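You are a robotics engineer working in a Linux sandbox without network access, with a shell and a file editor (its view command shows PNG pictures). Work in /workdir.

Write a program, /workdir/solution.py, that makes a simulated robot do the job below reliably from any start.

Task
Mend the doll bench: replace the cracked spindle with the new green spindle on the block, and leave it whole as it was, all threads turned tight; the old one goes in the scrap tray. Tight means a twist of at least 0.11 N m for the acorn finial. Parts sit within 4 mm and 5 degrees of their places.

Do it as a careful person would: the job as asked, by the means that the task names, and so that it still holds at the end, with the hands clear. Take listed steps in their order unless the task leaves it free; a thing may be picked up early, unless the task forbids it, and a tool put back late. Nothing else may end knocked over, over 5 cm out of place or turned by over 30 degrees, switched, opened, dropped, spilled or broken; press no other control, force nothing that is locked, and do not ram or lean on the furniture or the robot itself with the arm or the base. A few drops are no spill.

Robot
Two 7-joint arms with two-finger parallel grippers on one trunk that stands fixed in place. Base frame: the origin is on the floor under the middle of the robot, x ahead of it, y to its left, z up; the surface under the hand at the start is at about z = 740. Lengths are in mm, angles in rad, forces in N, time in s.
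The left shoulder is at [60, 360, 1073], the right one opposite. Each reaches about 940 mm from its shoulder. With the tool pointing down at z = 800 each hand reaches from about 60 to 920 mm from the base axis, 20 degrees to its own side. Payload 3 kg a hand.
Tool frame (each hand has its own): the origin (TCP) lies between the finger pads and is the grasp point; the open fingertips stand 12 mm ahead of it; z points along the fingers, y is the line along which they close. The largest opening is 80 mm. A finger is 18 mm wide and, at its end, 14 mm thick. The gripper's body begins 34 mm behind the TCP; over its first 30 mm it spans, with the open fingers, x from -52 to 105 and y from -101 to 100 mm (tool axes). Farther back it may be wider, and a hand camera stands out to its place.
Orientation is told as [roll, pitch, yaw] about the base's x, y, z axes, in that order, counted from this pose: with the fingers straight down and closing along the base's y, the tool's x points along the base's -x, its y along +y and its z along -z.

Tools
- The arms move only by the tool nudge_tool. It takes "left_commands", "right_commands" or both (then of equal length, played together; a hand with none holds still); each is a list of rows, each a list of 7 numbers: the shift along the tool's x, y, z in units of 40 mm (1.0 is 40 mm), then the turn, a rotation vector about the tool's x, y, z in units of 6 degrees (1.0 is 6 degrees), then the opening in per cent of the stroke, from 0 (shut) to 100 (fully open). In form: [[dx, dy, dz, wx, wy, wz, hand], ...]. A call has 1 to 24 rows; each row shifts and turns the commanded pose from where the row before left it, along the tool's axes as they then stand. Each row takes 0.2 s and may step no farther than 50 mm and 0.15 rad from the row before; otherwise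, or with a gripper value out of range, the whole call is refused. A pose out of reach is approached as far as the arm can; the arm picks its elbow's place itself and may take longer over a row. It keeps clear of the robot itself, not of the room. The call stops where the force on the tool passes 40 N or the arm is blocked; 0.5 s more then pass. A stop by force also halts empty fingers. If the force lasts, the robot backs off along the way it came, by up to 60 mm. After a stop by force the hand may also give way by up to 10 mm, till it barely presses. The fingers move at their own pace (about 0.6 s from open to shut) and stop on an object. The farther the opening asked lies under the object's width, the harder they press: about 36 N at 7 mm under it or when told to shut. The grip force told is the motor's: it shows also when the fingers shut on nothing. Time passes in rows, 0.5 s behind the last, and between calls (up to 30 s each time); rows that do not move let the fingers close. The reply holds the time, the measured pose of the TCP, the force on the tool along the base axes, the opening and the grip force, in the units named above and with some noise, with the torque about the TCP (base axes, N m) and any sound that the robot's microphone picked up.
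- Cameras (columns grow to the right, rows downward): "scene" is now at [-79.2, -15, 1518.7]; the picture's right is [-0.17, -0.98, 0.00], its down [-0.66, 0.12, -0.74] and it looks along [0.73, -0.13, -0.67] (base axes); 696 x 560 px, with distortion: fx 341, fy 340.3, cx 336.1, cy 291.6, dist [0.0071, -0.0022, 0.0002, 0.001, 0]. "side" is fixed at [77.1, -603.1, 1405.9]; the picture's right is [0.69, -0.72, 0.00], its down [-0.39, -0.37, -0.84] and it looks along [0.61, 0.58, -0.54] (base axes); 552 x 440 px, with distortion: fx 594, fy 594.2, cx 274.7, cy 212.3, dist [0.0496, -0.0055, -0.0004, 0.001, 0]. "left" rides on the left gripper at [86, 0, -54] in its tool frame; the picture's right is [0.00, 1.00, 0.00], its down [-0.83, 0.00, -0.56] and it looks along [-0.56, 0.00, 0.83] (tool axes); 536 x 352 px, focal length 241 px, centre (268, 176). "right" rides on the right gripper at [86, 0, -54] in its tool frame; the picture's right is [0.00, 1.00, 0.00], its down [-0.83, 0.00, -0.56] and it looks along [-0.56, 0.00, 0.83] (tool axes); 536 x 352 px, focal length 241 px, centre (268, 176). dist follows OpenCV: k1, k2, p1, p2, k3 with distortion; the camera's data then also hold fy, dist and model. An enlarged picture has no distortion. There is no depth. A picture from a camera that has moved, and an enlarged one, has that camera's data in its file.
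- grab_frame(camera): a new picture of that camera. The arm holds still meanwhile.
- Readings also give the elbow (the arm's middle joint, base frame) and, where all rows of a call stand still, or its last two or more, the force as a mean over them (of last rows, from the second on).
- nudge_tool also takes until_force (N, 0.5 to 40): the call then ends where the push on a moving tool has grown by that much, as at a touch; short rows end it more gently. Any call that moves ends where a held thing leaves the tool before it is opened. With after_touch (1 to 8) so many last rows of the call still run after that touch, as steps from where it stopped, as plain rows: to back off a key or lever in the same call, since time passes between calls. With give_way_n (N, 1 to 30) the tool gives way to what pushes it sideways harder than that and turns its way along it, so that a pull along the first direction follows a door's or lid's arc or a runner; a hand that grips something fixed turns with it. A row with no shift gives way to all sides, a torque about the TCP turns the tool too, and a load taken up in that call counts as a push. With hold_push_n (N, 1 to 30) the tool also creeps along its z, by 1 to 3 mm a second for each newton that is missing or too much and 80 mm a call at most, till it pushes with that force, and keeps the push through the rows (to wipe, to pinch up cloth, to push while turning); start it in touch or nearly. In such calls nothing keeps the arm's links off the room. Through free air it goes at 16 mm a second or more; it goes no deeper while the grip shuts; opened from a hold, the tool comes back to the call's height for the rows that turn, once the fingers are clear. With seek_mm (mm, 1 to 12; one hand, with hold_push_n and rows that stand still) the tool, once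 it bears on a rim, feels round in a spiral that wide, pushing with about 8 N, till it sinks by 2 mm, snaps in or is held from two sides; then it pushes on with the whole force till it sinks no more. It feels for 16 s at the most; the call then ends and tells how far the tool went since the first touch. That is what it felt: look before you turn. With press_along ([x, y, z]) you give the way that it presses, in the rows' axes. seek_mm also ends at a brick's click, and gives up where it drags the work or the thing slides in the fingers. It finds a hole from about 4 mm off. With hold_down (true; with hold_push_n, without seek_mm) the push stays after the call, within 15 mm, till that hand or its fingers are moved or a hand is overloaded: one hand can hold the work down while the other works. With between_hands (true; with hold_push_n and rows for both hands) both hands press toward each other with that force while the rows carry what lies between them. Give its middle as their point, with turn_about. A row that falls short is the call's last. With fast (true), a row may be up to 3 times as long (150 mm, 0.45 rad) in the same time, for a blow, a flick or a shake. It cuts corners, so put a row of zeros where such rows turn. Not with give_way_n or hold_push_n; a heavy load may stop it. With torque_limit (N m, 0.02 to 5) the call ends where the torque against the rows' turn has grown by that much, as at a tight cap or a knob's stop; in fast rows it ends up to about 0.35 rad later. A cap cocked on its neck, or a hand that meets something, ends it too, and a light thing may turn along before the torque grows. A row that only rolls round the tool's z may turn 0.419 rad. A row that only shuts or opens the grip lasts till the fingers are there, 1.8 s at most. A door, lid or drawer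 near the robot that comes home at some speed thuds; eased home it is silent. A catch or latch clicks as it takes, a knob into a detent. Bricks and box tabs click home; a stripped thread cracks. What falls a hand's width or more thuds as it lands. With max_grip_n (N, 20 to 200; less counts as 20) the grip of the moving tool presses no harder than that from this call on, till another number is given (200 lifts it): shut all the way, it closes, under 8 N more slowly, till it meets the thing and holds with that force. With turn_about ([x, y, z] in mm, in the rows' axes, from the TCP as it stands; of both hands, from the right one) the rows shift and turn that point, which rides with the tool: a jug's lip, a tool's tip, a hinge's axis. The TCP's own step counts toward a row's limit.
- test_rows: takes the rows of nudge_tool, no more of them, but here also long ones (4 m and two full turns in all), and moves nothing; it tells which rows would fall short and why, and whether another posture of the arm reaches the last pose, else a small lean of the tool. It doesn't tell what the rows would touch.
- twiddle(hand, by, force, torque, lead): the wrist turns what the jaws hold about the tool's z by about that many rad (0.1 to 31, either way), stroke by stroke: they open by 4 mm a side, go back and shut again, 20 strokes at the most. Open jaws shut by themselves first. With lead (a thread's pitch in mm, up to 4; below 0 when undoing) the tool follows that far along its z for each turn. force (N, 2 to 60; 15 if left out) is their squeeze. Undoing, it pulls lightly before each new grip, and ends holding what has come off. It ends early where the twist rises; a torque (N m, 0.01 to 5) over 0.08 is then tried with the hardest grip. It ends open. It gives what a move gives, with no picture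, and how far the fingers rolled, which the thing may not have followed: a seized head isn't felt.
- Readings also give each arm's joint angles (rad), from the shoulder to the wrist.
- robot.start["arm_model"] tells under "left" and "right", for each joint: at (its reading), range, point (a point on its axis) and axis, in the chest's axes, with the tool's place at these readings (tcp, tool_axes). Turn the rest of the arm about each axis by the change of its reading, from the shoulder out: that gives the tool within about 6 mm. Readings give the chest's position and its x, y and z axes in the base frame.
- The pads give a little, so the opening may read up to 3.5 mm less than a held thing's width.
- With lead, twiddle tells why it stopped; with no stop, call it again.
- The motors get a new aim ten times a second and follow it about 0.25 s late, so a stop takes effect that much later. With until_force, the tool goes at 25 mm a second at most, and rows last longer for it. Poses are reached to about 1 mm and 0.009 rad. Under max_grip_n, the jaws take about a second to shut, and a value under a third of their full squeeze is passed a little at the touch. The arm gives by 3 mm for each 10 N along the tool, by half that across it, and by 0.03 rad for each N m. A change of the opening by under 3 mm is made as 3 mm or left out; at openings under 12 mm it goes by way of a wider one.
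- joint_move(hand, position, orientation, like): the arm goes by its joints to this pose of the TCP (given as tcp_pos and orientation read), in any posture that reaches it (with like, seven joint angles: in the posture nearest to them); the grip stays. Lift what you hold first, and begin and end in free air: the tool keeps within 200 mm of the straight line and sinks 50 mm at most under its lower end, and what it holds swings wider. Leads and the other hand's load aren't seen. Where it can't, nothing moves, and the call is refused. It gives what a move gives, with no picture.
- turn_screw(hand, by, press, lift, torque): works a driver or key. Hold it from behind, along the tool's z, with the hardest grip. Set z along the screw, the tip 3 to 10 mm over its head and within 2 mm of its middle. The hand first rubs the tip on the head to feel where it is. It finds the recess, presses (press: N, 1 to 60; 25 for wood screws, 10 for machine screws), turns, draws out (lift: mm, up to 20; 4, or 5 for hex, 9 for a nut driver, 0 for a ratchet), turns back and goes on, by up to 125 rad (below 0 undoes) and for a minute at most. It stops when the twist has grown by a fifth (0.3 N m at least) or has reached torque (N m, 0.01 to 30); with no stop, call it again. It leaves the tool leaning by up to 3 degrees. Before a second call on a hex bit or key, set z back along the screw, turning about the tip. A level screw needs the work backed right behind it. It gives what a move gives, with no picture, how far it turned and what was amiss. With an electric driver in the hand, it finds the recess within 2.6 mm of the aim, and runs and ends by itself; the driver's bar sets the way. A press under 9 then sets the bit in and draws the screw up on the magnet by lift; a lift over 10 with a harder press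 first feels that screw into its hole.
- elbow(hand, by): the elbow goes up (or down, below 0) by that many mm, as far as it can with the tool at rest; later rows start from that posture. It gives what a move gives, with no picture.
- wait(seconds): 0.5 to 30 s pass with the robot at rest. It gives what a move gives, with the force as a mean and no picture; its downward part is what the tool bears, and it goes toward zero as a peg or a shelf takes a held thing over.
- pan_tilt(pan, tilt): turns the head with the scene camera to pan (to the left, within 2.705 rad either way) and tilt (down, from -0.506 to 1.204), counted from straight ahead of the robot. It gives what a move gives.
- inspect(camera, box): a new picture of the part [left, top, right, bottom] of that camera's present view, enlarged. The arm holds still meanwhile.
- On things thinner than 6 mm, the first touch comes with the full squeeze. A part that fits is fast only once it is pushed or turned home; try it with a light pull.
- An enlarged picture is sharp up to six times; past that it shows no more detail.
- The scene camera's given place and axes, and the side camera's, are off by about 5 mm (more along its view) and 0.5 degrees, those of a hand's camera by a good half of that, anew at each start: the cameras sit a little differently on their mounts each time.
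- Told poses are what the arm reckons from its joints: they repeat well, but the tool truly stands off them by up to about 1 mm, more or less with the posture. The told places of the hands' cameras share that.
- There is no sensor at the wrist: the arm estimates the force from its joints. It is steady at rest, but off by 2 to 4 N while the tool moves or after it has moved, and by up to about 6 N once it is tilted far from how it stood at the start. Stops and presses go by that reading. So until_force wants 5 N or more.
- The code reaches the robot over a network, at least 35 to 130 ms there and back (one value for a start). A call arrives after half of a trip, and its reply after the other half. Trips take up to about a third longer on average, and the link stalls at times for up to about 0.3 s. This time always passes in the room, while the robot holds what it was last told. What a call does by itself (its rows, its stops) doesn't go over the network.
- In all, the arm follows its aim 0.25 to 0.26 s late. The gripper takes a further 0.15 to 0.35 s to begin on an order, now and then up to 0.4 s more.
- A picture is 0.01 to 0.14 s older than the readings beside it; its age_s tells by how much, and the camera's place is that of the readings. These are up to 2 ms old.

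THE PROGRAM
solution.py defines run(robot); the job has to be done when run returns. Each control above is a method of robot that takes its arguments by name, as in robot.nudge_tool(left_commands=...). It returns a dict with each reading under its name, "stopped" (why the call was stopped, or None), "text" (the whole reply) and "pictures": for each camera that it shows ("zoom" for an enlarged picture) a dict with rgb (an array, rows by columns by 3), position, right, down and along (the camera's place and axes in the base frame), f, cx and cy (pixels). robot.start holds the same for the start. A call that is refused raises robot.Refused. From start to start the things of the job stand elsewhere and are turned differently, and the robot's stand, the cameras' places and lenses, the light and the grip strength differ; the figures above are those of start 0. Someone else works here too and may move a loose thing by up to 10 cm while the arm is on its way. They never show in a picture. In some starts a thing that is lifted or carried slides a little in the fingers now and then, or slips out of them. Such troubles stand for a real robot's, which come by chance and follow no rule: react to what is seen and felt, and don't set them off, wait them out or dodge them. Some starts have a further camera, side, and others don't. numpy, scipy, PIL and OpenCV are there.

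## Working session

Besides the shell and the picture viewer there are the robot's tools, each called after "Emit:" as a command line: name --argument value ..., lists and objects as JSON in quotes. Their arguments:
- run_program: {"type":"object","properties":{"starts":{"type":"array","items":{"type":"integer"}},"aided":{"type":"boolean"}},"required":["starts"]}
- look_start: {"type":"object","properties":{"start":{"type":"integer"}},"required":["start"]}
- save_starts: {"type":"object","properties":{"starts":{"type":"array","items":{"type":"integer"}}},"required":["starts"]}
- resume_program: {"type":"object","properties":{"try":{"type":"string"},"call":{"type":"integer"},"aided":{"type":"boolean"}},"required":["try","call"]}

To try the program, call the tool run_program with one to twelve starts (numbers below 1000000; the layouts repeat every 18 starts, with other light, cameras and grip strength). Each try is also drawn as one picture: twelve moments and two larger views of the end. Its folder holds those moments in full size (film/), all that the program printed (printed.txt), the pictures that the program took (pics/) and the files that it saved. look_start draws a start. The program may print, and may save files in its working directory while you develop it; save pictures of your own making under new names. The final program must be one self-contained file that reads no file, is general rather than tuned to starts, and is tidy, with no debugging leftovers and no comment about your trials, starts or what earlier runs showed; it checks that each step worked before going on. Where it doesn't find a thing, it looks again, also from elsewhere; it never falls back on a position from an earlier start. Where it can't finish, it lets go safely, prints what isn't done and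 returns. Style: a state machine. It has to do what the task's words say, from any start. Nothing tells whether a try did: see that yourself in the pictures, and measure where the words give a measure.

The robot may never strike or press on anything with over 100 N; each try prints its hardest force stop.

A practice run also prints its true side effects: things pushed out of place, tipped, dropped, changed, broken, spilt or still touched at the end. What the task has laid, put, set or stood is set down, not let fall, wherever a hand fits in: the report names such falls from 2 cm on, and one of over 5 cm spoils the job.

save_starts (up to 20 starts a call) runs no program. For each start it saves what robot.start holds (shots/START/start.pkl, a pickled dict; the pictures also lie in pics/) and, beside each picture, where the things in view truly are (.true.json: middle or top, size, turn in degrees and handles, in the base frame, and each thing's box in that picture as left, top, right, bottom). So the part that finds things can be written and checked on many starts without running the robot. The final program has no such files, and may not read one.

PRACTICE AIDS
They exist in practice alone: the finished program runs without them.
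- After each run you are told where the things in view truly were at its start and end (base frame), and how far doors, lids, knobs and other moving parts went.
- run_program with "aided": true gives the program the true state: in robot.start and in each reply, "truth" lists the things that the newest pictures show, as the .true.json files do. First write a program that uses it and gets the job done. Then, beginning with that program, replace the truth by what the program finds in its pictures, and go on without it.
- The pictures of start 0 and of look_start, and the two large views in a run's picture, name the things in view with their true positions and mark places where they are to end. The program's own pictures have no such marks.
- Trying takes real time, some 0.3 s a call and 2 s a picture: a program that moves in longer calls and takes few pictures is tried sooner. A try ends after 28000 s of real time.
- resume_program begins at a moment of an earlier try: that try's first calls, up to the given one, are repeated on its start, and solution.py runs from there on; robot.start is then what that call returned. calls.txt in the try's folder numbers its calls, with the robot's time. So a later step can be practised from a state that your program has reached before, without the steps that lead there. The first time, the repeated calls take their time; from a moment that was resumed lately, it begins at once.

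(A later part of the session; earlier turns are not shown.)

Emit:
run_program --starts '[0,9]' --aided true

```text
start 0: the program ran to its end; ended at 24 s after 15 calls; force stops 0; side effects: none; picture: runs/016_start0/film.png
truly, at the start (base frame, mm): doll bench seat middle [657.0, -183.0, 841.0], turned -39.0 degrees; green spindle middle [638.0, -126.0, 857.0], turned -39.0 degrees; green spindle middle [665.0, -147.0, 857.0], turned -39.0 degrees; green spindle middle [636.0, -427.0, 806.0], turned -113.0 degrees; green spindle middle [717.0, -190.0, 857.0], turned -39.0 degrees; spindle rail middle [678.0, -158.0, 907.0], turned -39.0 degrees; yellow crest board middle [678.0, -158.0, 933.0], turned -39.0 degrees; acorn finial middle [610.0, -103.0, 946.0], turned -39.0 degrees; acorn finial middle [746.0, -214.0, 946.0], turned -39.0 degrees; cracked spindle middle [691.0, -169.0, 857.0], turned -39.0 degrees; doll scrap top [668.0, 129.0, 744.0], turned -57.0 degrees; scrap tray middle [668.0, 129.0, 756.0], turned -57.0 degrees
truly, at the end (base frame, mm): doll bench seat middle [657.0, -183.0, 841.0], turned -39.0 degrees; green spindle middle [638.0, -126.0, 857.0], turned -39.0 degrees; green spindle middle [665.0, -147.0, 857.0], turned -39.0 degrees; green spindle middle [636.0, -427.0, 806.0], turned -113.0 degrees; green spindle middle [717.0, -190.0, 857.0], turned -39.0 degrees; spindle rail middle [678.0, -158.0, 907.0], turned -39.0 degrees; yellow crest board middle [678.0, -158.0, 933.0], turned -39.0 degrees; acorn finial middle [610.0, -103.0, 946.0], turned -39.0 degrees; acorn finial middle [746.0, -214.0, 946.0], turned -39.0 degrees; cracked spindle middle [691.0, -169.0, 857.0], turned -39.0 degrees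; doll scrap top [668.0, 129.0, 744.0], turned -57.0 degrees; block middle [625.0, -452.0, 752.0], turned -113.0 degrees; leaflet middle [915.0, -72.0, 873.0], turned -95.0 degrees

start 9: the program ran to its end; ended at 21 s after 15 calls; force stops 0; side effects: none; picture: runs/016_start9/film.png
truly, at the start (base frame, mm): doll bench seat middle [558.0, -110.0, 841.0], turned -121.0 degrees; green spindle middle [612.0, -83.0, 857.0], turned -121.0 degrees; green spindle middle [595.0, -112.0, 857.0], turned -121.0 degrees; green spindle middle [588.0, -417.0, 806.0], turned -102.0 degrees; green spindle middle [560.0, -170.0, 857.0], turned -121.0 degrees; spindle rail middle [586.0, -127.0, 907.0], turned -121.0 degrees; yellow crest board middle [586.0, -127.0, 933.0], turned -121.0 degrees; acorn finial middle [631.0, -51.0, 946.0], turned -121.0 degrees; acorn finial middle [541.0, -202.0, 946.0], turned -121.0 degrees; cracked spindle middle [577.0, -141.0, 857.0], turned -121.0 degrees; doll scrap top [625.0, 142.0, 744.0], turned -80.0 degrees; scrap tray middle [625.0, 142.0, 756.0], turned -80.0 degrees
truly, at the end (base frame, mm): doll bench seat middle [558.0, -110.0, 841.0], turned -121.0 degrees; green spindle middle [612.0, -83.0, 857.0], turned -121.0 degrees; green spindle middle [595.0, -112.0, 857.0], turned -121.0 degrees; green spindle middle [588.0, -417.0, 806.0], turned -102.0 degrees; green spindle middle [560.0, -170.0, 857.0], turned -121.0 degrees; spindle rail middle [586.0, -127.0, 907.0], turned -121.0 degrees; yellow crest board middle [586.0, -127.0, 933.0], turned -121.0 degrees; acorn finial middle [631.0, -51.0, 946.0], turned -121.0 degrees; acorn finial middle [541.0, -202.0, 946.0], turned -121.0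 degrees; cracked spindle middle [577.0, -141.0, 857.0], turned -121.0 degrees; doll scrap top [625.0, 142.0, 744.0], turned -80.0 degrees; scrap tray middle [625.0, 142.0, 756.0], turned -80.0 degrees; leaflet middle [799.0, -199.0, 873.0], turned -98.0 degrees; red jar middle [475.0, 420.0, 755.0], turned -90.0 degrees
```

```bash
cd /workdir; cat runs/016_start0/log.txt; echo; cat runs/016_start9/log.txt
```

```text
== survey after call 0 t=0.0 cpu=0
  1 nudge l t1 n4 [519.8,249.8,1200.3] y0.0 t0.0 F[-0.9,0.4,1.5] Tz0.05 w80.1 g0.1 q[0.2,-0.28,0.03,2.04,0.01,1.38,0.23]  
  2 nudge r t3 n4 [520.0,-249.1,1200.0] y0.0 t0.0 F[-2.4,0.3,0.4] Tz0.03 w80.1 g0.1 q[0.05,-0.28,0.17,2.04,0.04,1.38,0.2]  
  3 view left
  4 view right
  5 view None
== study after call 5 t=2.8 cpu=5
  6 nudge l t9 n7 [399.6,429.9,1180.3] y-0.1 t0.0 F[-0.2,-0.9,1.0] Tz-0.07 w80.1 g0.1 q[0.05,-0.69,-0.19,2.42,-0.12,1.41,-0.08]  
  7 nudge r t14 n19 [712.6,-187.8,1050.0] y-219.1 t0.3 F[-2.0,1.4,0.2] Tz-0.06 w60.1 g0.1 q[0.07,0.42,0.23,1.56,-0.1,1.18,-2.14]  
  8 view right
  9 nudge r t17 n13 [649.7,-194.5,1050.5] y50.8 t0.1 F[-2.2,1.1,0.2] Tz-0.09 w60.1 g0.1 q[0.2,0.21,0.08,1.85,-0.02,1.08,-0.6]  
  10 view right
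  11 nudge r t20 n13 [643.1,-131.7,1050.6] y-39.0 t-0.2 F[-2.3,0.0,-0.1] Tz-0.02 w60.1 g0.0 q[0.39,0.25,-0.02,1.79,0.0,1.1,1.05]  
  12 view right
calibration 0.9065147042274475 [array([ 0.3 ,  0.5 , -0.95, -0.  ,  0.  ,  0.  ]), array([ 2.4 ,  0.52, -3.6 , -0.  ,  0.  , -0.  ]), array([-1.07,  5.23, -3.65,  0.  ,  0.  ,  0.  ])]
    track tray ok=True s0.67 n753 at [667.02 130.97 740.  ] moved [3.26 0.56 0.  ] -1.00 ERR [-0.98  1.97  0.  ] scrap tray [668,129,756] -57/0
    track new spindle ok=True s0.89 n217 at [ 635.83 -429.26  752.  ] moved [-1.97 -2.1   0.  ] -0.00 ERR [-0.17 -2.26  0.  ] green spindl [636,-427,806] -113/0
  13 nudge r t24 n13 [608.7,-244.0,1005.4] y51.3 t-0.0 F[-1.3,0.6,0.9] Tz0.09 w60.1 g0.1 q[0.17,0.11,0.04,2.11,-0.01,0.92,-0.68]  
  14 view right
  15 view right
    track bench ok=True s0.83 n467 at [ 677.99 -158.24  740.  ] moved [-0.25  0.36  0.  ] 0.11 ERR [ 0.21 -0.02] 0.26
marks [0.   0.   0.48 0.  ]
== turn_bench after call 15 t=24.0 cpu=5

== survey after call 0 t=0.0 cpu=0
  1 nudge l t2 n6 [519.3,249.5,1199.6] y0.1 t0.0 F[-1.9,-0.4,-1.0] Tz-0.12 w80.0 g0.1 q[0.24,-0.28,-0.01,2.05,-0.0,1.38,0.24]  
  2 nudge r t3 n3 [520.6,-249.9,1200.2] y0.0 t0.0 F[0.1,0.2,-0.3] Tz0.21 w80.0 g0.1 q[0.08,-0.28,0.14,2.04,0.04,1.38,0.2]  
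  3 view left
  4 view right
  5 view None
== study after call 5 t=3.0 cpu=4
  6 nudge l t8 n7 [399.4,429.7,1179.8] y0.1 t0.0 F[-2.0,-1.3,-1.7] Tz-0.17 w80.0 g0.0 q[0.09,-0.7,-0.22,2.42,-0.14,1.41,-0.06]  
  7 nudge r t13 n20 [627.7,-151.0,1049.9] y-211.2 t0.0 F[-0.4,0.0,0.7] Tz0.31 w60.1 g0.2 q[0.2,0.19,0.16,1.88,-0.04,1.08,-2.22]  
  8 view right
  9 nudge r t16 n13 [565.2,-166.7,1049.9] y58.9 t-0.1 F[-0.2,-1.0,0.1] Tz0.34 w60.1 g0.0 q[0.26,0.0,0.11,2.12,-0.0,1.01,-0.66]  
  10 view right
  11 nudge r t19 n13 [549.7,-104.1,1049.8] y-30.9 t0.0 F[0.8,0.1,0.7] Tz0.23 w60.1 g0.1 q[0.32,0.04,0.16,2.08,-0.01,1.02,1.03]  
  12 view right
calibration 0.91671222448349 [array([-1.52, -1.15, -2.29,  0.  , -0.01,  0.  ]), array([ 1.19, -1.74, -3.68,  0.  ,  0.  ,  0.  ]), array([-0.04,  0.61, -2.28,  0.  , -0.  ,  0.01])]
    track tray ok=True s0.74 n913 at [627.09 145.47 740.  ] moved [-2.81 -2.79  0.  ] -0.01 ERR [2.09 3.47 0.  ] scrap tray [625,142,756] -80/0
    track new spindle ok=True s0.80 n173 at [ 586.34 -418.77  752.  ] moved [-2.55 -5.85  0.  ] -0.00 ERR [-1.66 -1.77  0.  ] green spindl [588,-417,806] -102/0
  13 nudge r t21 n3 [491.1,-69.8,1004.5] y-31.0 t-0.0 F[-0.5,1.0,0.8] Tz0.32 w60.1 g0.0 q[0.37,-0.0,0.22,2.26,0.0,0.89,1.13]  
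  14 view right
  15 view right
    track bench ok=True s0.80 n482 at [ 586.47 -127.12  740.  ] moved [0.42 0.7  0.  ] 0.02 ERR [0.17 0.67] -0.25
marks [0.   0.   0.51 0.  ]
== turn_bench after call 15 t=21.0 cpu=4
```

Emit:
run_program --starts '[1,2,3,4,5,6,7,8]' --aided true

```text
start 1: the program ran to its end; ended at 32 s after 19 calls; force stops 0; side effects: none; picture: runs/017_start1/film.png
truly, at the start (base frame, mm): doll bench seat middle [570.0, -192.0, 841.0], turned -81.0 degrees; green spindle middle [593.0, -137.0, 857.0], turned -81.0 degrees; green spindle middle [599.0, -170.0, 857.0], turned -81.0 degrees; green spindle middle [658.0, -365.0, 806.0], turned -80.0 degrees; green spindle middle [610.0, -238.0, 857.0], turned -81.0 degrees; spindle rail middle [602.0, -187.0, 907.0], turned -81.0 degrees; yellow crest board middle [602.0, -187.0, 933.0], turned -81.0 degrees; acorn finial middle [588.0, -100.0, 946.0], turned -81.0 degrees; acorn finial middle [616.0, -274.0, 946.0], turned -81.0 degrees; cracked spindle middle [604.0, -204.0, 857.0], turned -81.0 degrees; doll scrap top [738.0, -115.0, 744.0], turned -91.0 degrees; block middle [662.0, -393.0, 752.0], turned -80.0 degrees
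truly, at the end (base frame, mm): doll bench seat middle [570.0, -192.0, 841.0], turned -81.0 degrees; green spindle middle [593.0, -137.0, 857.0], turned -81.0 degrees; green spindle middle [599.0, -170.0, 857.0], turned -81.0 degrees; green spindle middle [658.0, -365.0, 806.0], turned -80.0 degrees; green spindle middle [610.0, -238.0, 857.0], turned -81.0 degrees; spindle rail middle [602.0, -187.0, 907.0], turned -81.0 degrees; yellow crest board middle [602.0, -187.0, 933.0], turned -81.0 degrees; acorn finial middle [588.0, -100.0, 946.0], turned -81.0 degrees; acorn finial middle [616.0, -274.0, 946.0], turned -81.0 degrees; cracked spindle middle [604.0, -204.0, 857.0], turned -81.0 degrees; doll scrap top [738.0, -115.0, 744.0], turned -91.0 degrees; block middle [662.0, -393.0, 752.0], turned -80.0 degrees; scrap tray middle [738.0, -115.0, 756.0], turned -91.0 degrees; red jar middle [525.0, 470.0, 755.0], turned -90.0 degrees

start 2: the program ran to its end; ended at 25 s after 16 calls; force stops 0; side effects: none; picture: runs/017_start2/film.png
truly, at the start (base frame, mm): doll bench seat middle [665.0, -176.0, 841.0], turned -53.0 degrees; green spindle middle [660.0, -116.0, 857.0], turned -53.0 degrees; green spindle middle [681.0, -143.0, 857.0], turned -53.0 degrees; green spindle middle [609.0, -466.0, 806.0], turned -54.0 degrees; green spindle middle [722.0, -197.0, 857.0], turned -53.0 degrees; spindle rail middle [691.0, -156.0, 907.0], turned -53.0 degrees; yellow crest board middle [691.0, -156.0, 933.0], turned -53.0 degrees; acorn finial middle [638.0, -86.0, 946.0], turned -53.0 degrees; acorn finial middle [744.0, -226.0, 946.0], turned -53.0 degrees; cracked spindle middle [701.0, -170.0, 857.0], turned -53.0 degrees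; doll scrap top [657.0, 92.0, 744.0], turned -79.0 degrees; block middle [625.0, -489.0, 752.0], turned -54.0 degrees; scrap tray middle [657.0, 92.0, 756.0], turned -79.0 degrees
truly, at the end (base frame, mm): doll bench seat middle [665.0, -176.0, 841.0], turned -53.0 degrees; green spindle middle [660.0, -116.0, 857.0], turned -53.0 degrees; green spindle middle [681.0, -143.0, 857.0], turned -53.0 degrees; green spindle middle [609.0, -466.0, 806.0], turned -54.0 degrees; green spindle middle [722.0, -197.0, 857.0], turned -53.0 degrees; spindle rail middle [691.0, -156.0, 907.0], turned -53.0 degrees; yellow crest board middle [691.0, -156.0, 933.0], turned -53.0 degrees; acorn finial middle [638.0, -86.0, 946.0], turned -53.0 degrees; acorn finial middle [744.0, -226.0, 946.0], turned -53.0 degrees; cracked spindle middle [701.0, -170.0, 857.0], turned -53.0 degrees; doll scrap top [657.0, 92.0, 744.0], turned -79.0 degrees; leaflet middle [896.0, -202.0, 873.0], turned -86.0 degrees; block middle [625.0, -489.0, 752.0], turned -54.0 degrees; scrap tray middle [657.0, 92.0, 756.0], turned -79.0 degrees; red jar middle [475.0, 370.0, 755.0], turned -90.0 degrees; kit box left front ear middle [426.0, 524.0, 741.0], turned to -0.0 degrees (shut 90.0, open 0.0)
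truly, parts that move: kit box left front ear turns from 90 (shut) to 0 (open) degrees: -0 at the start, -0 to -0 on the way, -0 at the end

start 3: the program ran to its end; ended at 21 s after 15 calls; force stops 0; side effects: none; picture: runs/017_start3/film.png
truly, at the start (base frame, mm): doll bench seat middle [677.0, -32.0, 841.0], turned -133.0 degrees; green spindle middle [736.0, -17.0, 857.0], turned -133.0 degrees; green spindle middle [712.0, -42.0, 857.0], turned -133.0 degrees; green spindle middle [682.0, -189.0, 806.0], turned -95.0 degrees; green spindle middle [665.0, -91.0, 857.0], turned -133.0 degrees; spindle rail middle [700.0, -55.0, 907.0], turned -133.0 degrees; yellow crest board middle [700.0, -54.0, 933.0], turned -133.0 degrees; acorn finial middle [761.0, 9.0, 946.0], turned -133.0 degrees; acorn finial middle [640.0, -118.0, 946.0], turned -133.0 degrees; cracked spindle middle [689.0, -67.0, 857.0], turned -133.0 degrees; doll scrap top [691.0, 202.0, 744.0], turned -129.0 degrees; scrap tray middle [691.0, 202.0, 756.0], turned -129.0 degrees
truly, at the end (base frame, mm): doll bench seat middle [677.0, -32.0, 841.0], turned -133.0 degrees; green spindle middle [736.0, -17.0, 857.0], turned -133.0 degrees; green spindle middle [712.0, -42.0, 857.0], turned -133.0 degrees; green spindle middle [682.0, -189.0, 806.0], turned -95.0 degrees; green spindle middle [665.0, -91.0, 857.0], turned -133.0 degrees; spindle rail middle [700.0, -55.0, 907.0], turned -133.0 degrees; yellow crest board middle [700.0, -54.0, 933.0], turned -133.0 degrees; acorn finial middle [761.0, 9.0, 946.0], turned -133.0 degrees; acorn finial middle [640.0, -118.0, 946.0], turned -133.0 degrees; cracked spindle middle [689.0, -67.0, 857.0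], turned -133.0 degrees; doll scrap top [691.0, 202.0, 744.0], turned -129.0 degrees; scrap tray middle [691.0, 202.0, 756.0], turned -129.0 degrees; leaflet middle [915.0, 10.0, 873.0], turned -93.0 degrees; block middle [680.0, -217.0, 752.0], turned -95.0 degrees

start 4: the program ran to its end; ended at 25 s after 16 calls; force stops 0; side effects: none; picture: runs/017_start4/film.png
truly, at the start (base frame, mm): doll bench seat middle [595.0, -128.0, 841.0], turned -34.0 degrees; green spindle middle [571.0, -72.0, 857.0], turned -34.0 degrees; green spindle middle [599.0, -92.0, 857.0], turned -34.0 degrees; green spindle middle [539.0, -293.0, 806.0], turned -78.0 degrees; green spindle middle [655.0, -130.0, 857.0], turned -34.0 degrees; spindle rail middle [613.0, -101.0, 907.0], turned -34.0 degrees; yellow crest board middle [613.0, -101.0, 933.0], turned -34.0 degrees; acorn finial middle [541.0, -51.0, 946.0], turned -34.0 degrees; acorn finial middle [686.0, -151.0, 946.0], turned -34.0 degrees; cracked spindle middle [627.0, -111.0, 857.0], turned -34.0 degrees; doll scrap top [571.0, 107.0, 744.0], turned 154.0 degrees; block middle [545.0, -320.0, 752.0], turned -78.0 degrees; scrap tray middle [571.0, 107.0, 756.0], turned 154.0 degrees
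truly, at the end (base frame, mm): doll bench seat middle [595.0, -128.0, 841.0], turned -34.0 degrees; green spindle middle [571.0, -72.0, 857.0], turned -34.0 degrees; green spindle middle [599.0, -92.0, 857.0], turned -34.0 degrees; green spindle middle [539.0, -293.0, 806.0], turned -78.0 degrees; green spindle middle [655.0, -130.0, 857.0], turned -34.0 degrees; spindle rail middle [613.0, -101.0, 907.0], turned -34.0 degrees; yellow crest board middle [613.0, -101.0, 933.0], turned -34.0 degrees; acorn finial middle [541.0, -51.0, 946.0], turned -34.0 degrees; acorn finial middle [686.0, -151.0, 946.0], turned -34.0 degrees; cracked spindle middle [627.0, -111.0, 857.0], turned -34.0 degrees; doll scrap top [571.0, 107.0, 744.0], turned 154.0 degrees; block middle [545.0, -320.0, 752.0], turned -78.0 degrees; scrap tray middle [571.0, 107.0, 756.0], turned 154.0 degrees; leaflet middle [910.0, -135.0, 873.0], turned -95.0 degrees

start 5: the program ran to its end; ended at 33 s after 19 calls; force stops 0; side effects: none; picture: runs/017_start5/film.png
truly, at the start (base frame, mm): doll bench seat middle [617.0, -216.0, 841.0], turned -71.0 degrees; green spindle middle [631.0, -157.0, 857.0], turned -71.0 degrees; green spindle middle [642.0, -190.0, 857.0], turned -71.0 degrees; green spindle middle [737.0, -410.0, 806.0], turned -95.0 degrees; green spindle middle [665.0, -254.0, 857.0], turned -71.0 degrees; spindle rail middle [648.0, -206.0, 907.0], turned -71.0 degrees; yellow crest board middle [648.0, -206.0, 933.0], turned -71.0 degrees; acorn finial middle [619.0, -122.0, 946.0], turned -71.0 degrees; acorn finial middle [677.0, -289.0, 946.0], turned -71.0 degrees; cracked spindle middle [654.0, -222.0, 857.0], turned -71.0 degrees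; doll scrap top [810.0, -184.0, 744.0], turned -82.0 degrees
truly, at the end (base frame, mm): doll bench seat middle [617.0, -216.0, 841.0], turned -71.0 degrees; green spindle middle [631.0, -157.0, 857.0], turned -71.0 degrees; green spindle middle [642.0, -190.0, 857.0], turned -71.0 degrees; green spindle middle [737.0, -410.0, 806.0], turned -95.0 degrees; green spindle middle [665.0, -254.0, 857.0], turned -71.0 degrees; spindle rail middle [648.0, -206.0, 907.0], turned -71.0 degrees; yellow crest board middle [648.0, -206.0, 933.0], turned -71.0 degrees; acorn finial middle [619.0, -122.0, 946.0], turned -71.0 degrees; acorn finial middle [677.0, -289.0, 946.0], turned -71.0 degrees; cracked spindle middle [654.0, -222.0, 857.0], turned -71.0 degrees; doll scrap top [810.0, -184.0, 744.0], turned -82.0 degrees; block middle [735.0, -437.0, 752.0], turned -95.0 degrees; scrap tray middle [810.0, -184.0, 756.0], turned -82.0 degrees

start 6: the program ran to its end; ended at 25 s after 15 calls; force stops 0; side effects: none; picture: runs/017_start6/film.png
truly, at the start (base frame, mm): doll bench seat middle [648.0, -252.0, 841.0], turned -39.0 degrees; green spindle middle [629.0, -194.0, 857.0], turned -39.0 degrees; green spindle middle [655.0, -216.0, 857.0], turned -39.0 degrees; green spindle middle [698.0, -437.0, 806.0], turned -51.0 degrees; green spindle middle [708.0, -259.0, 857.0], turned -39.0 degrees; spindle rail middle [668.0, -226.0, 907.0], turned -39.0 degrees; yellow crest board middle [668.0, -226.0, 933.0], turned -39.0 degrees; acorn finial middle [600.0, -171.0, 946.0], turned -39.0 degrees; acorn finial middle [736.0, -282.0, 946.0], turned -39.0 degrees; cracked spindle middle [681.0, -237.0, 857.0], turned -39.0 degrees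; doll scrap top [654.0, -20.0, 744.0], turned -91.0 degrees; block middle [716.0, -459.0, 752.0], turned -51.0 degrees
truly, at the end (base frame, mm): doll bench seat middle [648.0, -252.0, 841.0], turned -39.0 degrees; green spindle middle [629.0, -194.0, 857.0], turned -39.0 degrees; green spindle middle [655.0, -216.0, 857.0], turned -39.0 degrees; green spindle middle [698.0, -437.0, 806.0], turned -51.0 degrees; green spindle middle [708.0, -259.0, 857.0], turned -39.0 degrees; spindle rail middle [668.0, -226.0, 907.0], turned -39.0 degrees; yellow crest board middle [668.0, -226.0, 933.0], turned -39.0 degrees; acorn finial middle [600.0, -171.0, 946.0], turned -39.0 degrees; acorn finial middle [736.0, -282.0, 946.0], turned -39.0 degrees; cracked spindle middle [681.0, -237.0, 857.0], turned -39.0 degrees; doll scrap top [654.0, -20.0, 744.0], turned -91.0 degrees; block middle [716.0, -459.0, 752.0], turned -51.0 degrees; scrap tray middle [654.0, -20.0, 756.0], turned -91.0 degrees; leaflet middle [956.0, -218.0, 873.0], turned -87.0 degrees

start 7: the program ran to its end; ended at 25 s after 15 calls; force stops 0; side effects: none; picture: runs/017_start7/film.png
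truly, at the start (base frame, mm): doll bench seat middle [722.0, -269.0, 841.0], turned -151.0 degrees; green spindle middle [782.0, -273.0, 857.0], turned -151.0 degrees; green spindle middle [752.0, -289.0, 857.0], turned -151.0 degrees; green spindle middle [748.0, -467.0, 806.0], turned -119.0 degrees; green spindle middle [693.0, -322.0, 857.0], turned -151.0 degrees; spindle rail middle [738.0, -298.0, 907.0], turned -151.0 degrees; yellow crest board middle [738.0, -298.0, 933.0], turned -151.0 degrees; acorn finial middle [814.0, -255.0, 946.0], turned -151.0 degrees; acorn finial middle [661.0, -341.0, 946.0], turned -151.0 degrees; cracked spindle middle [723.0, -306.0, 857.0], turned -151.0 degrees; doll scrap top [734.0, -28.0, 744.0], turned 171.0 degrees
truly, at the end (base frame, mm): doll bench seat middle [722.0, -269.0, 841.0], turned -151.0 degrees; green spindle middle [782.0, -273.0, 857.0], turned -151.0 degrees; green spindle middle [752.0, -289.0, 857.0], turned -151.0 degrees; green spindle middle [748.0, -467.0, 806.0], turned -119.0 degrees; green spindle middle [693.0, -322.0, 857.0], turned -151.0 degrees; spindle rail middle [738.0, -298.0, 907.0], turned -151.0 degrees; yellow crest board middle [738.0, -298.0, 933.0], turned -151.0 degrees; acorn finial middle [814.0, -255.0, 946.0], turned -151.0 degrees; acorn finial middle [661.0, -341.0, 946.0], turned -151.0 degrees; cracked spindle middle [723.0, -306.0, 857.0], turned -151.0 degrees; doll scrap top [734.0, -28.0, 744.0], turned 171.0 degrees; scrap tray middle [734.0, -28.0, 756.0], turned 171.0 degrees; leaflet middle [989.0, -236.0, 873.0], turned -80.0 degrees; block middle [734.0, -492.0, 752.0], turned -119.0 degrees

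start 8: the program ran to its end; ended at 26 s after 15 calls; force stops 0; side effects: none; picture: runs/017_start8/film.png
truly, at the start (base frame, mm): doll bench seat middle [737.0, -203.0, 841.0], turned -99.0 degrees; green spindle middle [777.0, -157.0, 857.0], turned -99.0 degrees; green spindle middle [772.0, -191.0, 857.0], turned -99.0 degrees; green spindle middle [789.0, -402.0, 806.0], turned -69.0 degrees; green spindle middle [762.0, -258.0, 857.0], turned -99.0 degrees; spindle rail middle [769.0, -208.0, 907.0], turned -99.0 degrees; yellow crest board middle [769.0, -208.0, 933.0], turned -99.0 degrees; acorn finial middle [782.0, -121.0, 946.0], turned -99.0 degrees; acorn finial middle [756.0, -295.0, 946.0], turned -99.0 degrees; cracked spindle middle [767.0, -224.0, 857.0], turned -99.0 degrees; doll scrap top [707.0, 141.0, 744.0], turned -121.0 degrees
truly, at the end (base frame, mm): doll bench seat middle [737.0, -203.0, 841.0], turned -99.0 degrees; green spindle middle [777.0, -157.0, 857.0], turned -99.0 degrees; green spindle middle [772.0, -191.0, 857.0], turned -99.0 degrees; green spindle middle [789.0, -402.0, 806.0], turned -69.0 degrees; green spindle middle [762.0, -258.0, 857.0], turned -99.0 degrees; spindle rail middle [769.0, -208.0, 907.0], turned -99.0 degrees; yellow crest board middle [769.0, -208.0, 933.0], turned -99.0 degrees; acorn finial middle [782.0, -121.0, 946.0], turned -99.0 degrees; acorn finial middle [756.0, -295.0, 946.0], turned -99.0 degrees; cracked spindle middle [767.0, -224.0, 857.0], turned -99.0 degrees; doll scrap top [707.0, 141.0, 744.0], turned -121.0 degrees; block middle [799.0, -429.0, 752.0], turned -69.0 degrees; scrap tray middle [707.0, 141.0, 756.0], turned -121.0 degrees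; leaflet middle [1053.0, -204.0, 873.0], turned -83.0 degrees
```

Emit:
run_program --starts '[10,11,12,13,14,15,16,17]' --aided true

```text
start 10: the program ran to its end; ended at 22 s after 15 calls; force stops 0; side effects: none; picture: runs/018_start10/film.png
truly, at the start (base frame, mm): doll bench seat middle [597.0, -136.0, 841.0], turned -117.0 degrees; green spindle middle [649.0, -105.0, 857.0], turned -117.0 degrees; green spindle middle [634.0, -135.0, 857.0], turned -117.0 degrees; green spindle middle [509.0, -316.0, 806.0], turned -69.0 degrees; green spindle middle [603.0, -196.0, 857.0], turned -117.0 degrees; spindle rail middle [626.0, -150.0, 907.0], turned -117.0 degrees; yellow crest board middle [626.0, -150.0, 933.0], turned -117.0 degrees; acorn finial middle [666.0, -72.0, 946.0], turned -117.0 degrees; acorn finial middle [586.0, -229.0, 946.0], turned -117.0 degrees; cracked spindle middle [619.0, -166.0, 857.0], turned -117.0 degrees; doll scrap top [576.0, 98.0, 744.0], turned -48.0 degrees; scrap tray middle [576.0, 98.0, 756.0], turned -48.0 degrees; block middle [519.0, -342.0, 752.0], turned -69.0 degrees
truly, at the end (base frame, mm): doll bench seat middle [597.0, -136.0, 841.0], turned -117.0 degrees; green spindle middle [649.0, -105.0, 857.0], turned -117.0 degrees; green spindle middle [634.0, -135.0, 857.0], turned -117.0 degrees; green spindle middle [509.0, -316.0, 806.0], turned -69.0 degrees; green spindle middle [603.0, -196.0, 857.0], turned -117.0 degrees; spindle rail middle [626.0, -150.0, 907.0], turned -117.0 degrees; yellow crest board middle [626.0, -150.0, 933.0], turned -117.0 degrees; acorn finial middle [666.0, -72.0, 946.0], turned -117.0 degrees; acorn finial middle [586.0, -229.0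, 946.0], turned -117.0 degrees; cracked spindle middle [619.0, -166.0, 857.0], turned -117.0 degrees; doll scrap top [576.0, 98.0, 744.0], turned -48.0 degrees; scrap tray middle [576.0, 98.0, 756.0], turned -48.0 degrees; block middle [519.0, -342.0, 752.0], turned -69.0 degrees; leaflet middle [834.0, -176.0, 873.0], turned -81.0 degrees; red jar middle [475.0, 520.0, 755.0], turned -90.0 degrees

start 11: the program ran to its end; ended at 27 s after 15 calls; force stops 0; side effects: none; picture: runs/018_start11/film.png
truly, at the start (base frame, mm): doll bench seat middle [659.0, -222.0, 841.0], turned -28.0 degrees; green spindle middle [628.0, -170.0, 857.0], turned -28.0 degrees; green spindle middle [659.0, -186.0, 857.0], turned -28.0 degrees; green spindle middle [814.0, -448.0, 806.0], turned -86.0 degrees; green spindle middle [719.0, -217.0, 857.0], turned -28.0 degrees; spindle rail middle [674.0, -194.0, 907.0], turned -28.0 degrees; yellow crest board middle [674.0, -194.0, 933.0], turned -28.0 degrees; acorn finial middle [596.0, -153.0, 946.0], turned -28.0 degrees; acorn finial middle [752.0, -234.0, 946.0], turned -28.0 degrees; cracked spindle middle [689.0, -201.0, 857.0], turned -28.0 degrees; doll scrap top [656.0, 133.0, 744.0], turned -114.0 degrees
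truly, at the end (base frame, mm): doll bench seat middle [659.0, -222.0, 841.0], turned -28.0 degrees; green spindle middle [628.0, -170.0, 857.0], turned -28.0 degrees; green spindle middle [659.0, -186.0, 857.0], turned -28.0 degrees; green spindle middle [814.0, -448.0, 806.0], turned -86.0 degrees; green spindle middle [719.0, -217.0, 857.0], turned -28.0 degrees; spindle rail middle [674.0, -194.0, 907.0], turned -28.0 degrees; yellow crest board middle [674.0, -194.0, 933.0], turned -28.0 degrees; acorn finial middle [596.0, -153.0, 946.0], turned -28.0 degrees; acorn finial middle [752.0, -234.0, 946.0], turned -28.0 degrees; cracked spindle middle [689.0, -201.0, 857.0], turned -28.0 degrees; doll scrap top [656.0, 133.0, 744.0], turned -114.0 degrees; block middle [816.0, -476.0, 752.0], turned -86.0 degrees

start 12: the program ran to its end; ended at 26 s after 15 calls; force stops 0; side effects: none; picture: runs/018_start12/film.png
truly, at the start (base frame, mm): doll bench seat middle [676.0, -241.0, 841.0], turned -94.0 degrees; green spindle middle [712.0, -192.0, 857.0], turned -94.0 degrees; green spindle middle [709.0, -226.0, 857.0], turned -94.0 degrees; green spindle middle [669.0, -451.0, 806.0], turned -113.0 degrees; green spindle middle [704.0, -294.0, 857.0], turned -94.0 degrees; spindle rail middle [708.0, -243.0, 907.0], turned -94.0 degrees; yellow crest board middle [708.0, -243.0, 933.0], turned -94.0 degrees; acorn finial middle [714.0, -155.0, 946.0], turned -94.0 degrees; acorn finial middle [702.0, -331.0, 946.0], turned -94.0 degrees; cracked spindle middle [707.0, -260.0, 857.0], turned -94.0 degrees; doll scrap top [665.0, 1.0, 744.0], turned -87.0 degrees; scrap tray middle [665.0, 1.0, 756.0], turned -87.0 degrees
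truly, at the end (base frame, mm): doll bench seat middle [676.0, -241.0, 841.0], turned -94.0 degrees; green spindle middle [712.0, -192.0, 857.0], turned -94.0 degrees; green spindle middle [709.0, -226.0, 857.0], turned -94.0 degrees; green spindle middle [669.0, -451.0, 806.0], turned -113.0 degrees; green spindle middle [704.0, -294.0, 857.0], turned -94.0 degrees; spindle rail middle [708.0, -243.0, 907.0], turned -94.0 degrees; yellow crest board middle [708.0, -243.0, 933.0], turned -94.0 degrees; acorn finial middle [714.0, -155.0, 946.0], turned -94.0 degrees; acorn finial middle [702.0, -331.0, 946.0], turned -94.0 degrees; cracked spindle middle [707.0, -260.0, 857.0], turned -94.0 degrees; doll scrap top [665.0, 1.0, 744.0], turned -87.0 degrees; block middle [658.0, -477.0, 752.0], turned -113.0 degrees; scrap tray middle [665.0, 1.0, 756.0], turned -87.0 degrees

start 13: the program ran to its end; ended at 27 s after 17 calls; force stops 0; side effects: none; picture: runs/018_start13/film.png
truly, at the start (base frame, mm): doll bench seat middle [687.0, 73.0, 841.0], turned -82.0 degrees; green spindle middle [712.0, 128.0, 857.0], turned -82.0 degrees; green spindle middle [716.0, 94.0, 857.0], turned -82.0 degrees; green spindle middle [600.0, -206.0, 806.0], turned -80.0 degrees; green spindle middle [726.0, 27.0, 857.0], turned -82.0 degrees; spindle rail middle [719.0, 77.0, 907.0], turned -82.0 degrees; yellow crest board middle [719.0, 77.0, 933.0], turned -82.0 degrees; acorn finial middle [707.0, 165.0, 946.0], turned -82.0 degrees; acorn finial middle [731.0, -10.0, 946.0], turned -82.0 degrees; cracked spindle middle [721.0, 61.0, 857.0], turned -82.0 degrees; doll scrap top [854.0, 132.0, 744.0], turned -176.0 degrees; block middle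 [605.0, -233.0, 752.0], turned -80.0 degrees
truly, at the end (base frame, mm): doll bench seat middle [687.0, 73.0, 841.0], turned -82.0 degrees; green spindle middle [712.0, 128.0, 857.0], turned -82.0 degrees; green spindle middle [716.0, 94.0, 857.0], turned -82.0 degrees; green spindle middle [600.0, -206.0, 806.0], turned -80.0 degrees; green spindle middle [726.0, 27.0, 857.0], turned -82.0 degrees; spindle rail middle [719.0, 77.0, 907.0], turned -82.0 degrees; yellow crest board middle [719.0, 77.0, 933.0], turned -82.0 degrees; acorn finial middle [707.0, 165.0, 946.0], turned -82.0 degrees; acorn finial middle [731.0, -10.0, 946.0], turned -82.0 degrees; cracked spindle middle [721.0, 61.0, 857.0], turned -82.0 degrees; doll scrap top [854.0, 132.0, 744.0], turned -176.0 degrees; scrap tray middle [854.0, 132.0, 756.0], turned -176.0 degrees; block middle [605.0, -233.0, 752.0], turned -80.0 degrees

start 14: the program ran to its end; ended at 25 s after 16 calls; force stops 0; side effects: none; picture: runs/018_start14/film.png
truly, at the start (base frame, mm): doll bench seat middle [693.0, -179.0, 841.0], turned -103.0 degrees; green spindle middle [736.0, -136.0, 857.0], turned -103.0 degrees; green spindle middle [728.0, -170.0, 857.0], turned -103.0 degrees; green spindle middle [635.0, -367.0, 806.0], turned -121.0 degrees; green spindle middle [713.0, -236.0, 857.0], turned -103.0 degrees; spindle rail middle [725.0, -186.0, 907.0], turned -103.0 degrees; yellow crest board middle [725.0, -186.0, 933.0], turned -103.0 degrees; acorn finial middle [745.0, -100.0, 946.0], turned -103.0 degrees; acorn finial middle [704.0, -272.0, 946.0], turned -103.0 degrees; cracked spindle middle [721.0, -203.0, 857.0], turned -103.0 degrees; doll scrap top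 [644.0, 194.0, 744.0], turned -114.0 degrees; scrap tray middle [644.0, 194.0, 756.0], turned -114.0 degrees; block middle [621.0, -391.0, 752.0], turned -121.0 degrees
truly, at the end (base frame, mm): doll bench seat middle [693.0, -179.0, 841.0], turned -103.0 degrees; green spindle middle [736.0, -136.0, 857.0], turned -103.0 degrees; green spindle middle [728.0, -170.0, 857.0], turned -103.0 degrees; green spindle middle [635.0, -367.0, 806.0], turned -121.0 degrees; green spindle middle [713.0, -236.0, 857.0], turned -103.0 degrees; spindle rail middle [725.0, -186.0, 907.0], turned -103.0 degrees; yellow crest board middle [725.0, -186.0, 933.0], turned -103.0 degrees; acorn finial middle [745.0, -100.0, 946.0], turned -103.0 degrees; acorn finial middle [704.0, -272.0, 946.0], turned -103.0 degrees; cracked spindle middle [721.0, -203.0, 857.0], turned -103.0 degrees; doll scrap top [644.0, 194.0, 744.0], turned -114.0 degrees; block middle [621.0, -391.0, 752.0], turned -121.0 degrees; leaflet middle [1005.0, -94.0, 873.0], turned -98.0 degrees; scrap tray middle [644.0, 194.0, 756.0], turned -114.0 degrees

start 15: the program ran to its end; ended at 24 s after 15 calls; force stops 0; side effects: none; picture: runs/018_start15/film.png
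truly, at the start (base frame, mm): doll bench seat middle [725.0, -58.0, 841.0], turned -131.0 degrees; green spindle middle [783.0, -41.0, 857.0], turned -131.0 degrees; green spindle middle [760.0, -67.0, 857.0], turned -131.0 degrees; green spindle middle [626.0, -368.0, 806.0], turned -107.0 degrees; green spindle middle [716.0, -118.0, 857.0], turned -131.0 degrees; spindle rail middle [749.0, -79.0, 907.0], turned -131.0 degrees; yellow crest board middle [749.0, -79.0, 933.0], turned -131.0 degrees; acorn finial middle [807.0, -13.0, 946.0], turned -131.0 degrees; acorn finial middle [691.0, -146.0, 946.0], turned -131.0 degrees; cracked spindle middle [738.0, -92.0, 857.0], turned -131.0 degrees; doll scrap top [688.0, 216.0, 744.0], turned -105.0 degrees; block middle [618.0, -395.0, 752.0], turned -107.0 degrees; scrap tray middle [688.0, 216.0, 756.0], turned -105.0 degrees
truly, at the end (base frame, mm): doll bench seat middle [725.0, -58.0, 841.0], turned -131.0 degrees; green spindle middle [783.0, -41.0, 857.0], turned -131.0 degrees; green spindle middle [760.0, -67.0, 857.0], turned -131.0 degrees; green spindle middle [626.0, -368.0, 806.0], turned -107.0 degrees; green spindle middle [716.0, -118.0, 857.0], turned -131.0 degrees; spindle rail middle [749.0, -79.0, 907.0], turned -131.0 degrees; yellow crest board middle [749.0, -79.0, 933.0], turned -131.0 degrees; acorn finial middle [807.0, -13.0, 946.0], turned -131.0 degrees; acorn finial middle [691.0, -146.0, 946.0], turned -131.0 degrees; cracked spindle middle [738.0, -92.0, 857.0], turned -131.0 degrees; doll scrap top [688.0, 216.0, 744.0], turned -105.0 degrees; scrap tray middle [688.0, 216.0, 756.0], turned -105.0 degrees; leaflet middle [987.0, -190.0, 873.0], turned -77.0 degrees

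start 16: the program ran to its end; ended at 26 s after 16 calls; force stops 0; side effects: none; picture: runs/018_start16/film.png
truly, at the start (base frame, mm): doll bench seat middle [799.0, -245.0, 841.0], turned -106.0 degrees; green spindle middle [845.0, -205.0, 857.0], turned -106.0 degrees; green spindle middle [835.0, -237.0, 857.0], turned -106.0 degrees; green spindle middle [524.0, -326.0, 806.0], turned -94.0 degrees; green spindle middle [817.0, -303.0, 857.0], turned -106.0 degrees; spindle rail middle [831.0, -254.0, 907.0], turned -106.0 degrees; yellow crest board middle [831.0, -254.0, 933.0], turned -106.0 degrees; acorn finial middle [854.0, -169.0, 946.0], turned -106.0 degrees; acorn finial middle [807.0, -338.0, 946.0], turned -106.0 degrees; cracked spindle middle [826.0, -270.0, 857.0], turned -106.0 degrees; doll scrap top [591.0, 26.0, 744.0], turned 151.0 degrees; block middle [522.0, -354.0, 752.0], turned -94.0 degrees
truly, at the end (base frame, mm): doll bench seat middle [799.0, -245.0, 841.0], turned -106.0 degrees; green spindle middle [845.0, -205.0, 857.0], turned -106.0 degrees; green spindle middle [835.0, -237.0, 857.0], turned -106.0 degrees; green spindle middle [524.0, -326.0, 806.0], turned -94.0 degrees; green spindle middle [817.0, -303.0, 857.0], turned -106.0 degrees; spindle rail middle [831.0, -254.0, 907.0], turned -106.0 degrees; yellow crest board middle [831.0, -254.0, 933.0], turned -106.0 degrees; acorn finial middle [854.0, -169.0, 946.0], turned -106.0 degrees; acorn finial middle [807.0, -338.0, 946.0], turned -106.0 degrees; cracked spindle middle [826.0, -270.0, 857.0], turned -106.0 degrees; doll scrap top [591.0, 26.0, 744.0], turned 151.0 degrees; block middle [522.0, -354.0, 752.0], turned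 -94.0 degrees; leaflet middle [1016.0, -99.0, 873.0], turned -90.0 degrees; scrap tray middle [591.0, 26.0, 756.0], turned 151.0 degrees

start 17: the program ran to its end; ended at 33 s after 20 calls; force stops 0; side effects: none; picture: runs/018_start17/film.png
truly, at the start (base frame, mm): doll bench seat middle [551.0, -179.0, 841.0], turned -61.0 degrees; green spindle middle [555.0, -118.0, 857.0], turned -61.0 degrees; green spindle middle [572.0, -148.0, 857.0], turned -61.0 degrees; green spindle middle [465.0, -377.0, 806.0], turned -117.0 degrees; green spindle middle [605.0, -208.0, 857.0], turned -61.0 degrees; spindle rail middle [580.0, -163.0, 907.0], turned -61.0 degrees; yellow crest board middle [580.0, -163.0, 933.0], turned -61.0 degrees; acorn finial middle [537.0, -86.0, 946.0], turned -61.0 degrees; acorn finial middle [622.0, -240.0, 946.0], turned -61.0 degrees; cracked spindle middle [588.0, -178.0, 857.0], turned -61.0 degrees; doll scrap top [572.0, 52.0, 744.0], turned 128.0 degrees; block middle [453.0, -402.0, 752.0], turned -117.0 degrees; scrap tray middle [572.0, 52.0, 756.0], turned 128.0 degrees; leaflet middle [892.0, -98.0, 873.0], turned -98.0 degrees
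truly, at the end (base frame, mm): doll bench seat middle [551.0, -179.0, 841.0], turned -61.0 degrees; green spindle middle [555.0, -118.0, 857.0], turned -61.0 degrees; green spindle middle [572.0, -148.0, 857.0], turned -61.0 degrees; green spindle middle [465.0, -377.0, 806.0], turned -117.0 degrees; green spindle middle [605.0, -208.0, 857.0], turned -61.0 degrees; spindle rail middle [580.0, -163.0, 907.0], turned -61.0 degrees; yellow crest board middle [580.0, -163.0, 933.0], turned -61.0 degrees; acorn finial middle [537.0, -86.0, 946.0], turned -61.0 degrees; acorn finial middle [622.0, -240.0, 946.0], turned -61.0 degrees; cracked spindle middle [588.0, -178.0, 857.0], turned -61.0 degrees; doll scrap top [572.0, 52.0, 744.0], turned 128.0 degrees; block middle [453.0, -402.0, 752.0], turned -117.0 degrees; scrap tray middle [572.0, 52.0, 756.0], turned 128.0 degrees; red jar middle [475.0, 470.0, 755.0], turned -90.0 degrees
```

```bash
cd /workdir; for s in $(seq 0 17); do d=$(ls -d runs/01[678]_start$s); echo "-- $s: $(grep -h -E 'calibration|marks|Trying|ERR|track' $d/log.txt | sed -E 's/calibration (0\...)[0-9]* .*/cal \1/; s/ +track (new spindle|tray|bench) ok=(.)[a-z]* (s[0-9.]+).*ERR (\[[^]]*\]( -?[0-9.]+)?).*/\1 \2 \3 \4/; s/ +/ /g' | tr '\n' '|')"; done
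```

```text
-- 0: cal 0.90|tray T s0.67 [-0.98 1.97 0. ]|new spindle T s0.89 [-0.17 -2.26 0. ]|bench T s0.83 [ 0.21 -0.02] 0.26|marks [0. 0. 0.48 0. ]|
-- 1: cal 0.92|tray T s0.81 [0.73 0.21 0. ]|new spindle T s0.82 [-0.95 -1.37 0. ]|bench T s0.88 [0.18 0.62] -0.18|marks [0. 0. 0.55 0. ]|
-- 2: cal 0.88|tray T s0.79 [0.78 2.05 0. ]|new spindle T s0.94 [-1.59 -1.75 0. ]|bench T s0.80 [-0.05 0.44] 0.06|marks [0. 0. 0.46 0. ]|
-- 3: cal 0.88|tray T s0.73 [2.09 1.67 0. ]|new spindle T s0.86 [ 0.18 -1.15 0. ]|bench T s0.76 [0.15 1.01] -0.01|marks [0. 0. 0.46 0. ]|
-- 4: cal 0.89|tray T s0.82 [0.61 0.4 0. ]|new spindle T s0.85 [-1.07 -0.55 0. ]|bench T s0.88 [ 0.25 -0.29] 0.02|marks [0. 0. 0.47 0. ]|
-- 5: cal 0.91|tray T s0.82 [ 2.51 -0.42 0. ]|new spindle T s0.80 [ 1.6 -1.79 0. ]|bench T s0.91 [0.95 1.92] -0.08|marks [0. 0. 0.51 0. ]|
-- 6: cal 0.89|tray T s0.76 [1.66 4.43 0. ]|new spindle T s0.78 [ 1.6 -0.82 0. ]|bench T s0.89 [0.54 2.18] -0.32|marks [0. 0. 0.44 0. ]|
-- 7: cal 0.89|tray T s0.65 [-1.51 1.03 0. ]|new spindle T s0.93 [-0.53 -0.29 0. ]|bench T s0.88 [-0.59 -0.82] 0.13|marks [0. 0. 0.47 0. ]|
-- 8: cal 0.92|tray T s0.63 [ -69.24 300.36 -101. ]|new spindle T s0.83 [ 0.18 -2.06 0. ]|bench T s0.91 [0.01 1.07] -0.06|marks [0. 0. 0.53 0. ]|
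-- 9: cal 0.91|tray T s0.74 [2.09 3.47 0. ]|new spindle T s0.80 [-1.66 -1.77 0. ]|bench T s0.80 [0.17 0.67] -0.25|marks [0. 0. 0.51 0. ]|
-- 10: cal 0.91|tray T s0.74 [1.05 0.93 0. ]|new spindle T s0.91 [-2.69 -0.61 0. ]|bench T s0.84 [1.81 0.21] -0.49|marks [0. 0. 0.52 0. ]|
-- 11: cal 0.91|tray T s0.66 [-0.03 -0.05 0. ]|new spindle T s0.59 [ 1.16 -2.8 0. ]|bench T s0.89 [-0.13 -0.25] -0.18|marks [0. 0. 0.42 0. ]|
-- 12: cal 0.92|tray T s0.69 [0.88 1.22 0. ]|new spindle T s0.93 [-1.37 -1.03 0. ]|bench T s0.91 [0.13 0.36] -0.32|marks [0. 0. 0.45 0. ]|
-- 13: cal 0.91|tray T s0.88 [ 0.29 -0.02 0. ]|new spindle T s0.94 [-1.21 -0.2 0. ]|bench T s0.88 [0.41 0.03] -0.18|marks [0. 0. 0.43 0. ]|
-- 14: cal 0.91|tray T s0.68 [ -90.39 330.21 -101. ]|new spindle T s0.94 [-0.13 -1.65 0. ]|bench T s0.88 [0.92 0.81] -0.43|marks [0. 0. 0.43 0. ]|
-- 15: cal 0.87|tray T s0.69 [0.78 1.07 0. ]|new spindle T s0.91 [-1.27 -0.91 0. ]|bench T s0.83 [0.18 0.7 ] -0.50|marks [0. 0. 0.45 0. ]|
-- 16: cal 0.86|tray T s0.74 [-207.42 271.78 -85. ]|new spindle T s0.91 [-0.02 0.56 0. ]|bench T s0.73 [-0.12 0.41] -0.25|marks [0. 0. 0.49 0. ]|
-- 17: cal 0.88|tray T s0.88 [2.24 0.4 0. ]|new spindle T s0.91 [-1.13 -0.23 0. ]|bench T s0.90 [0.23 0.27] -0.19|marks [0. 0. 0.51 0. ]|
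```

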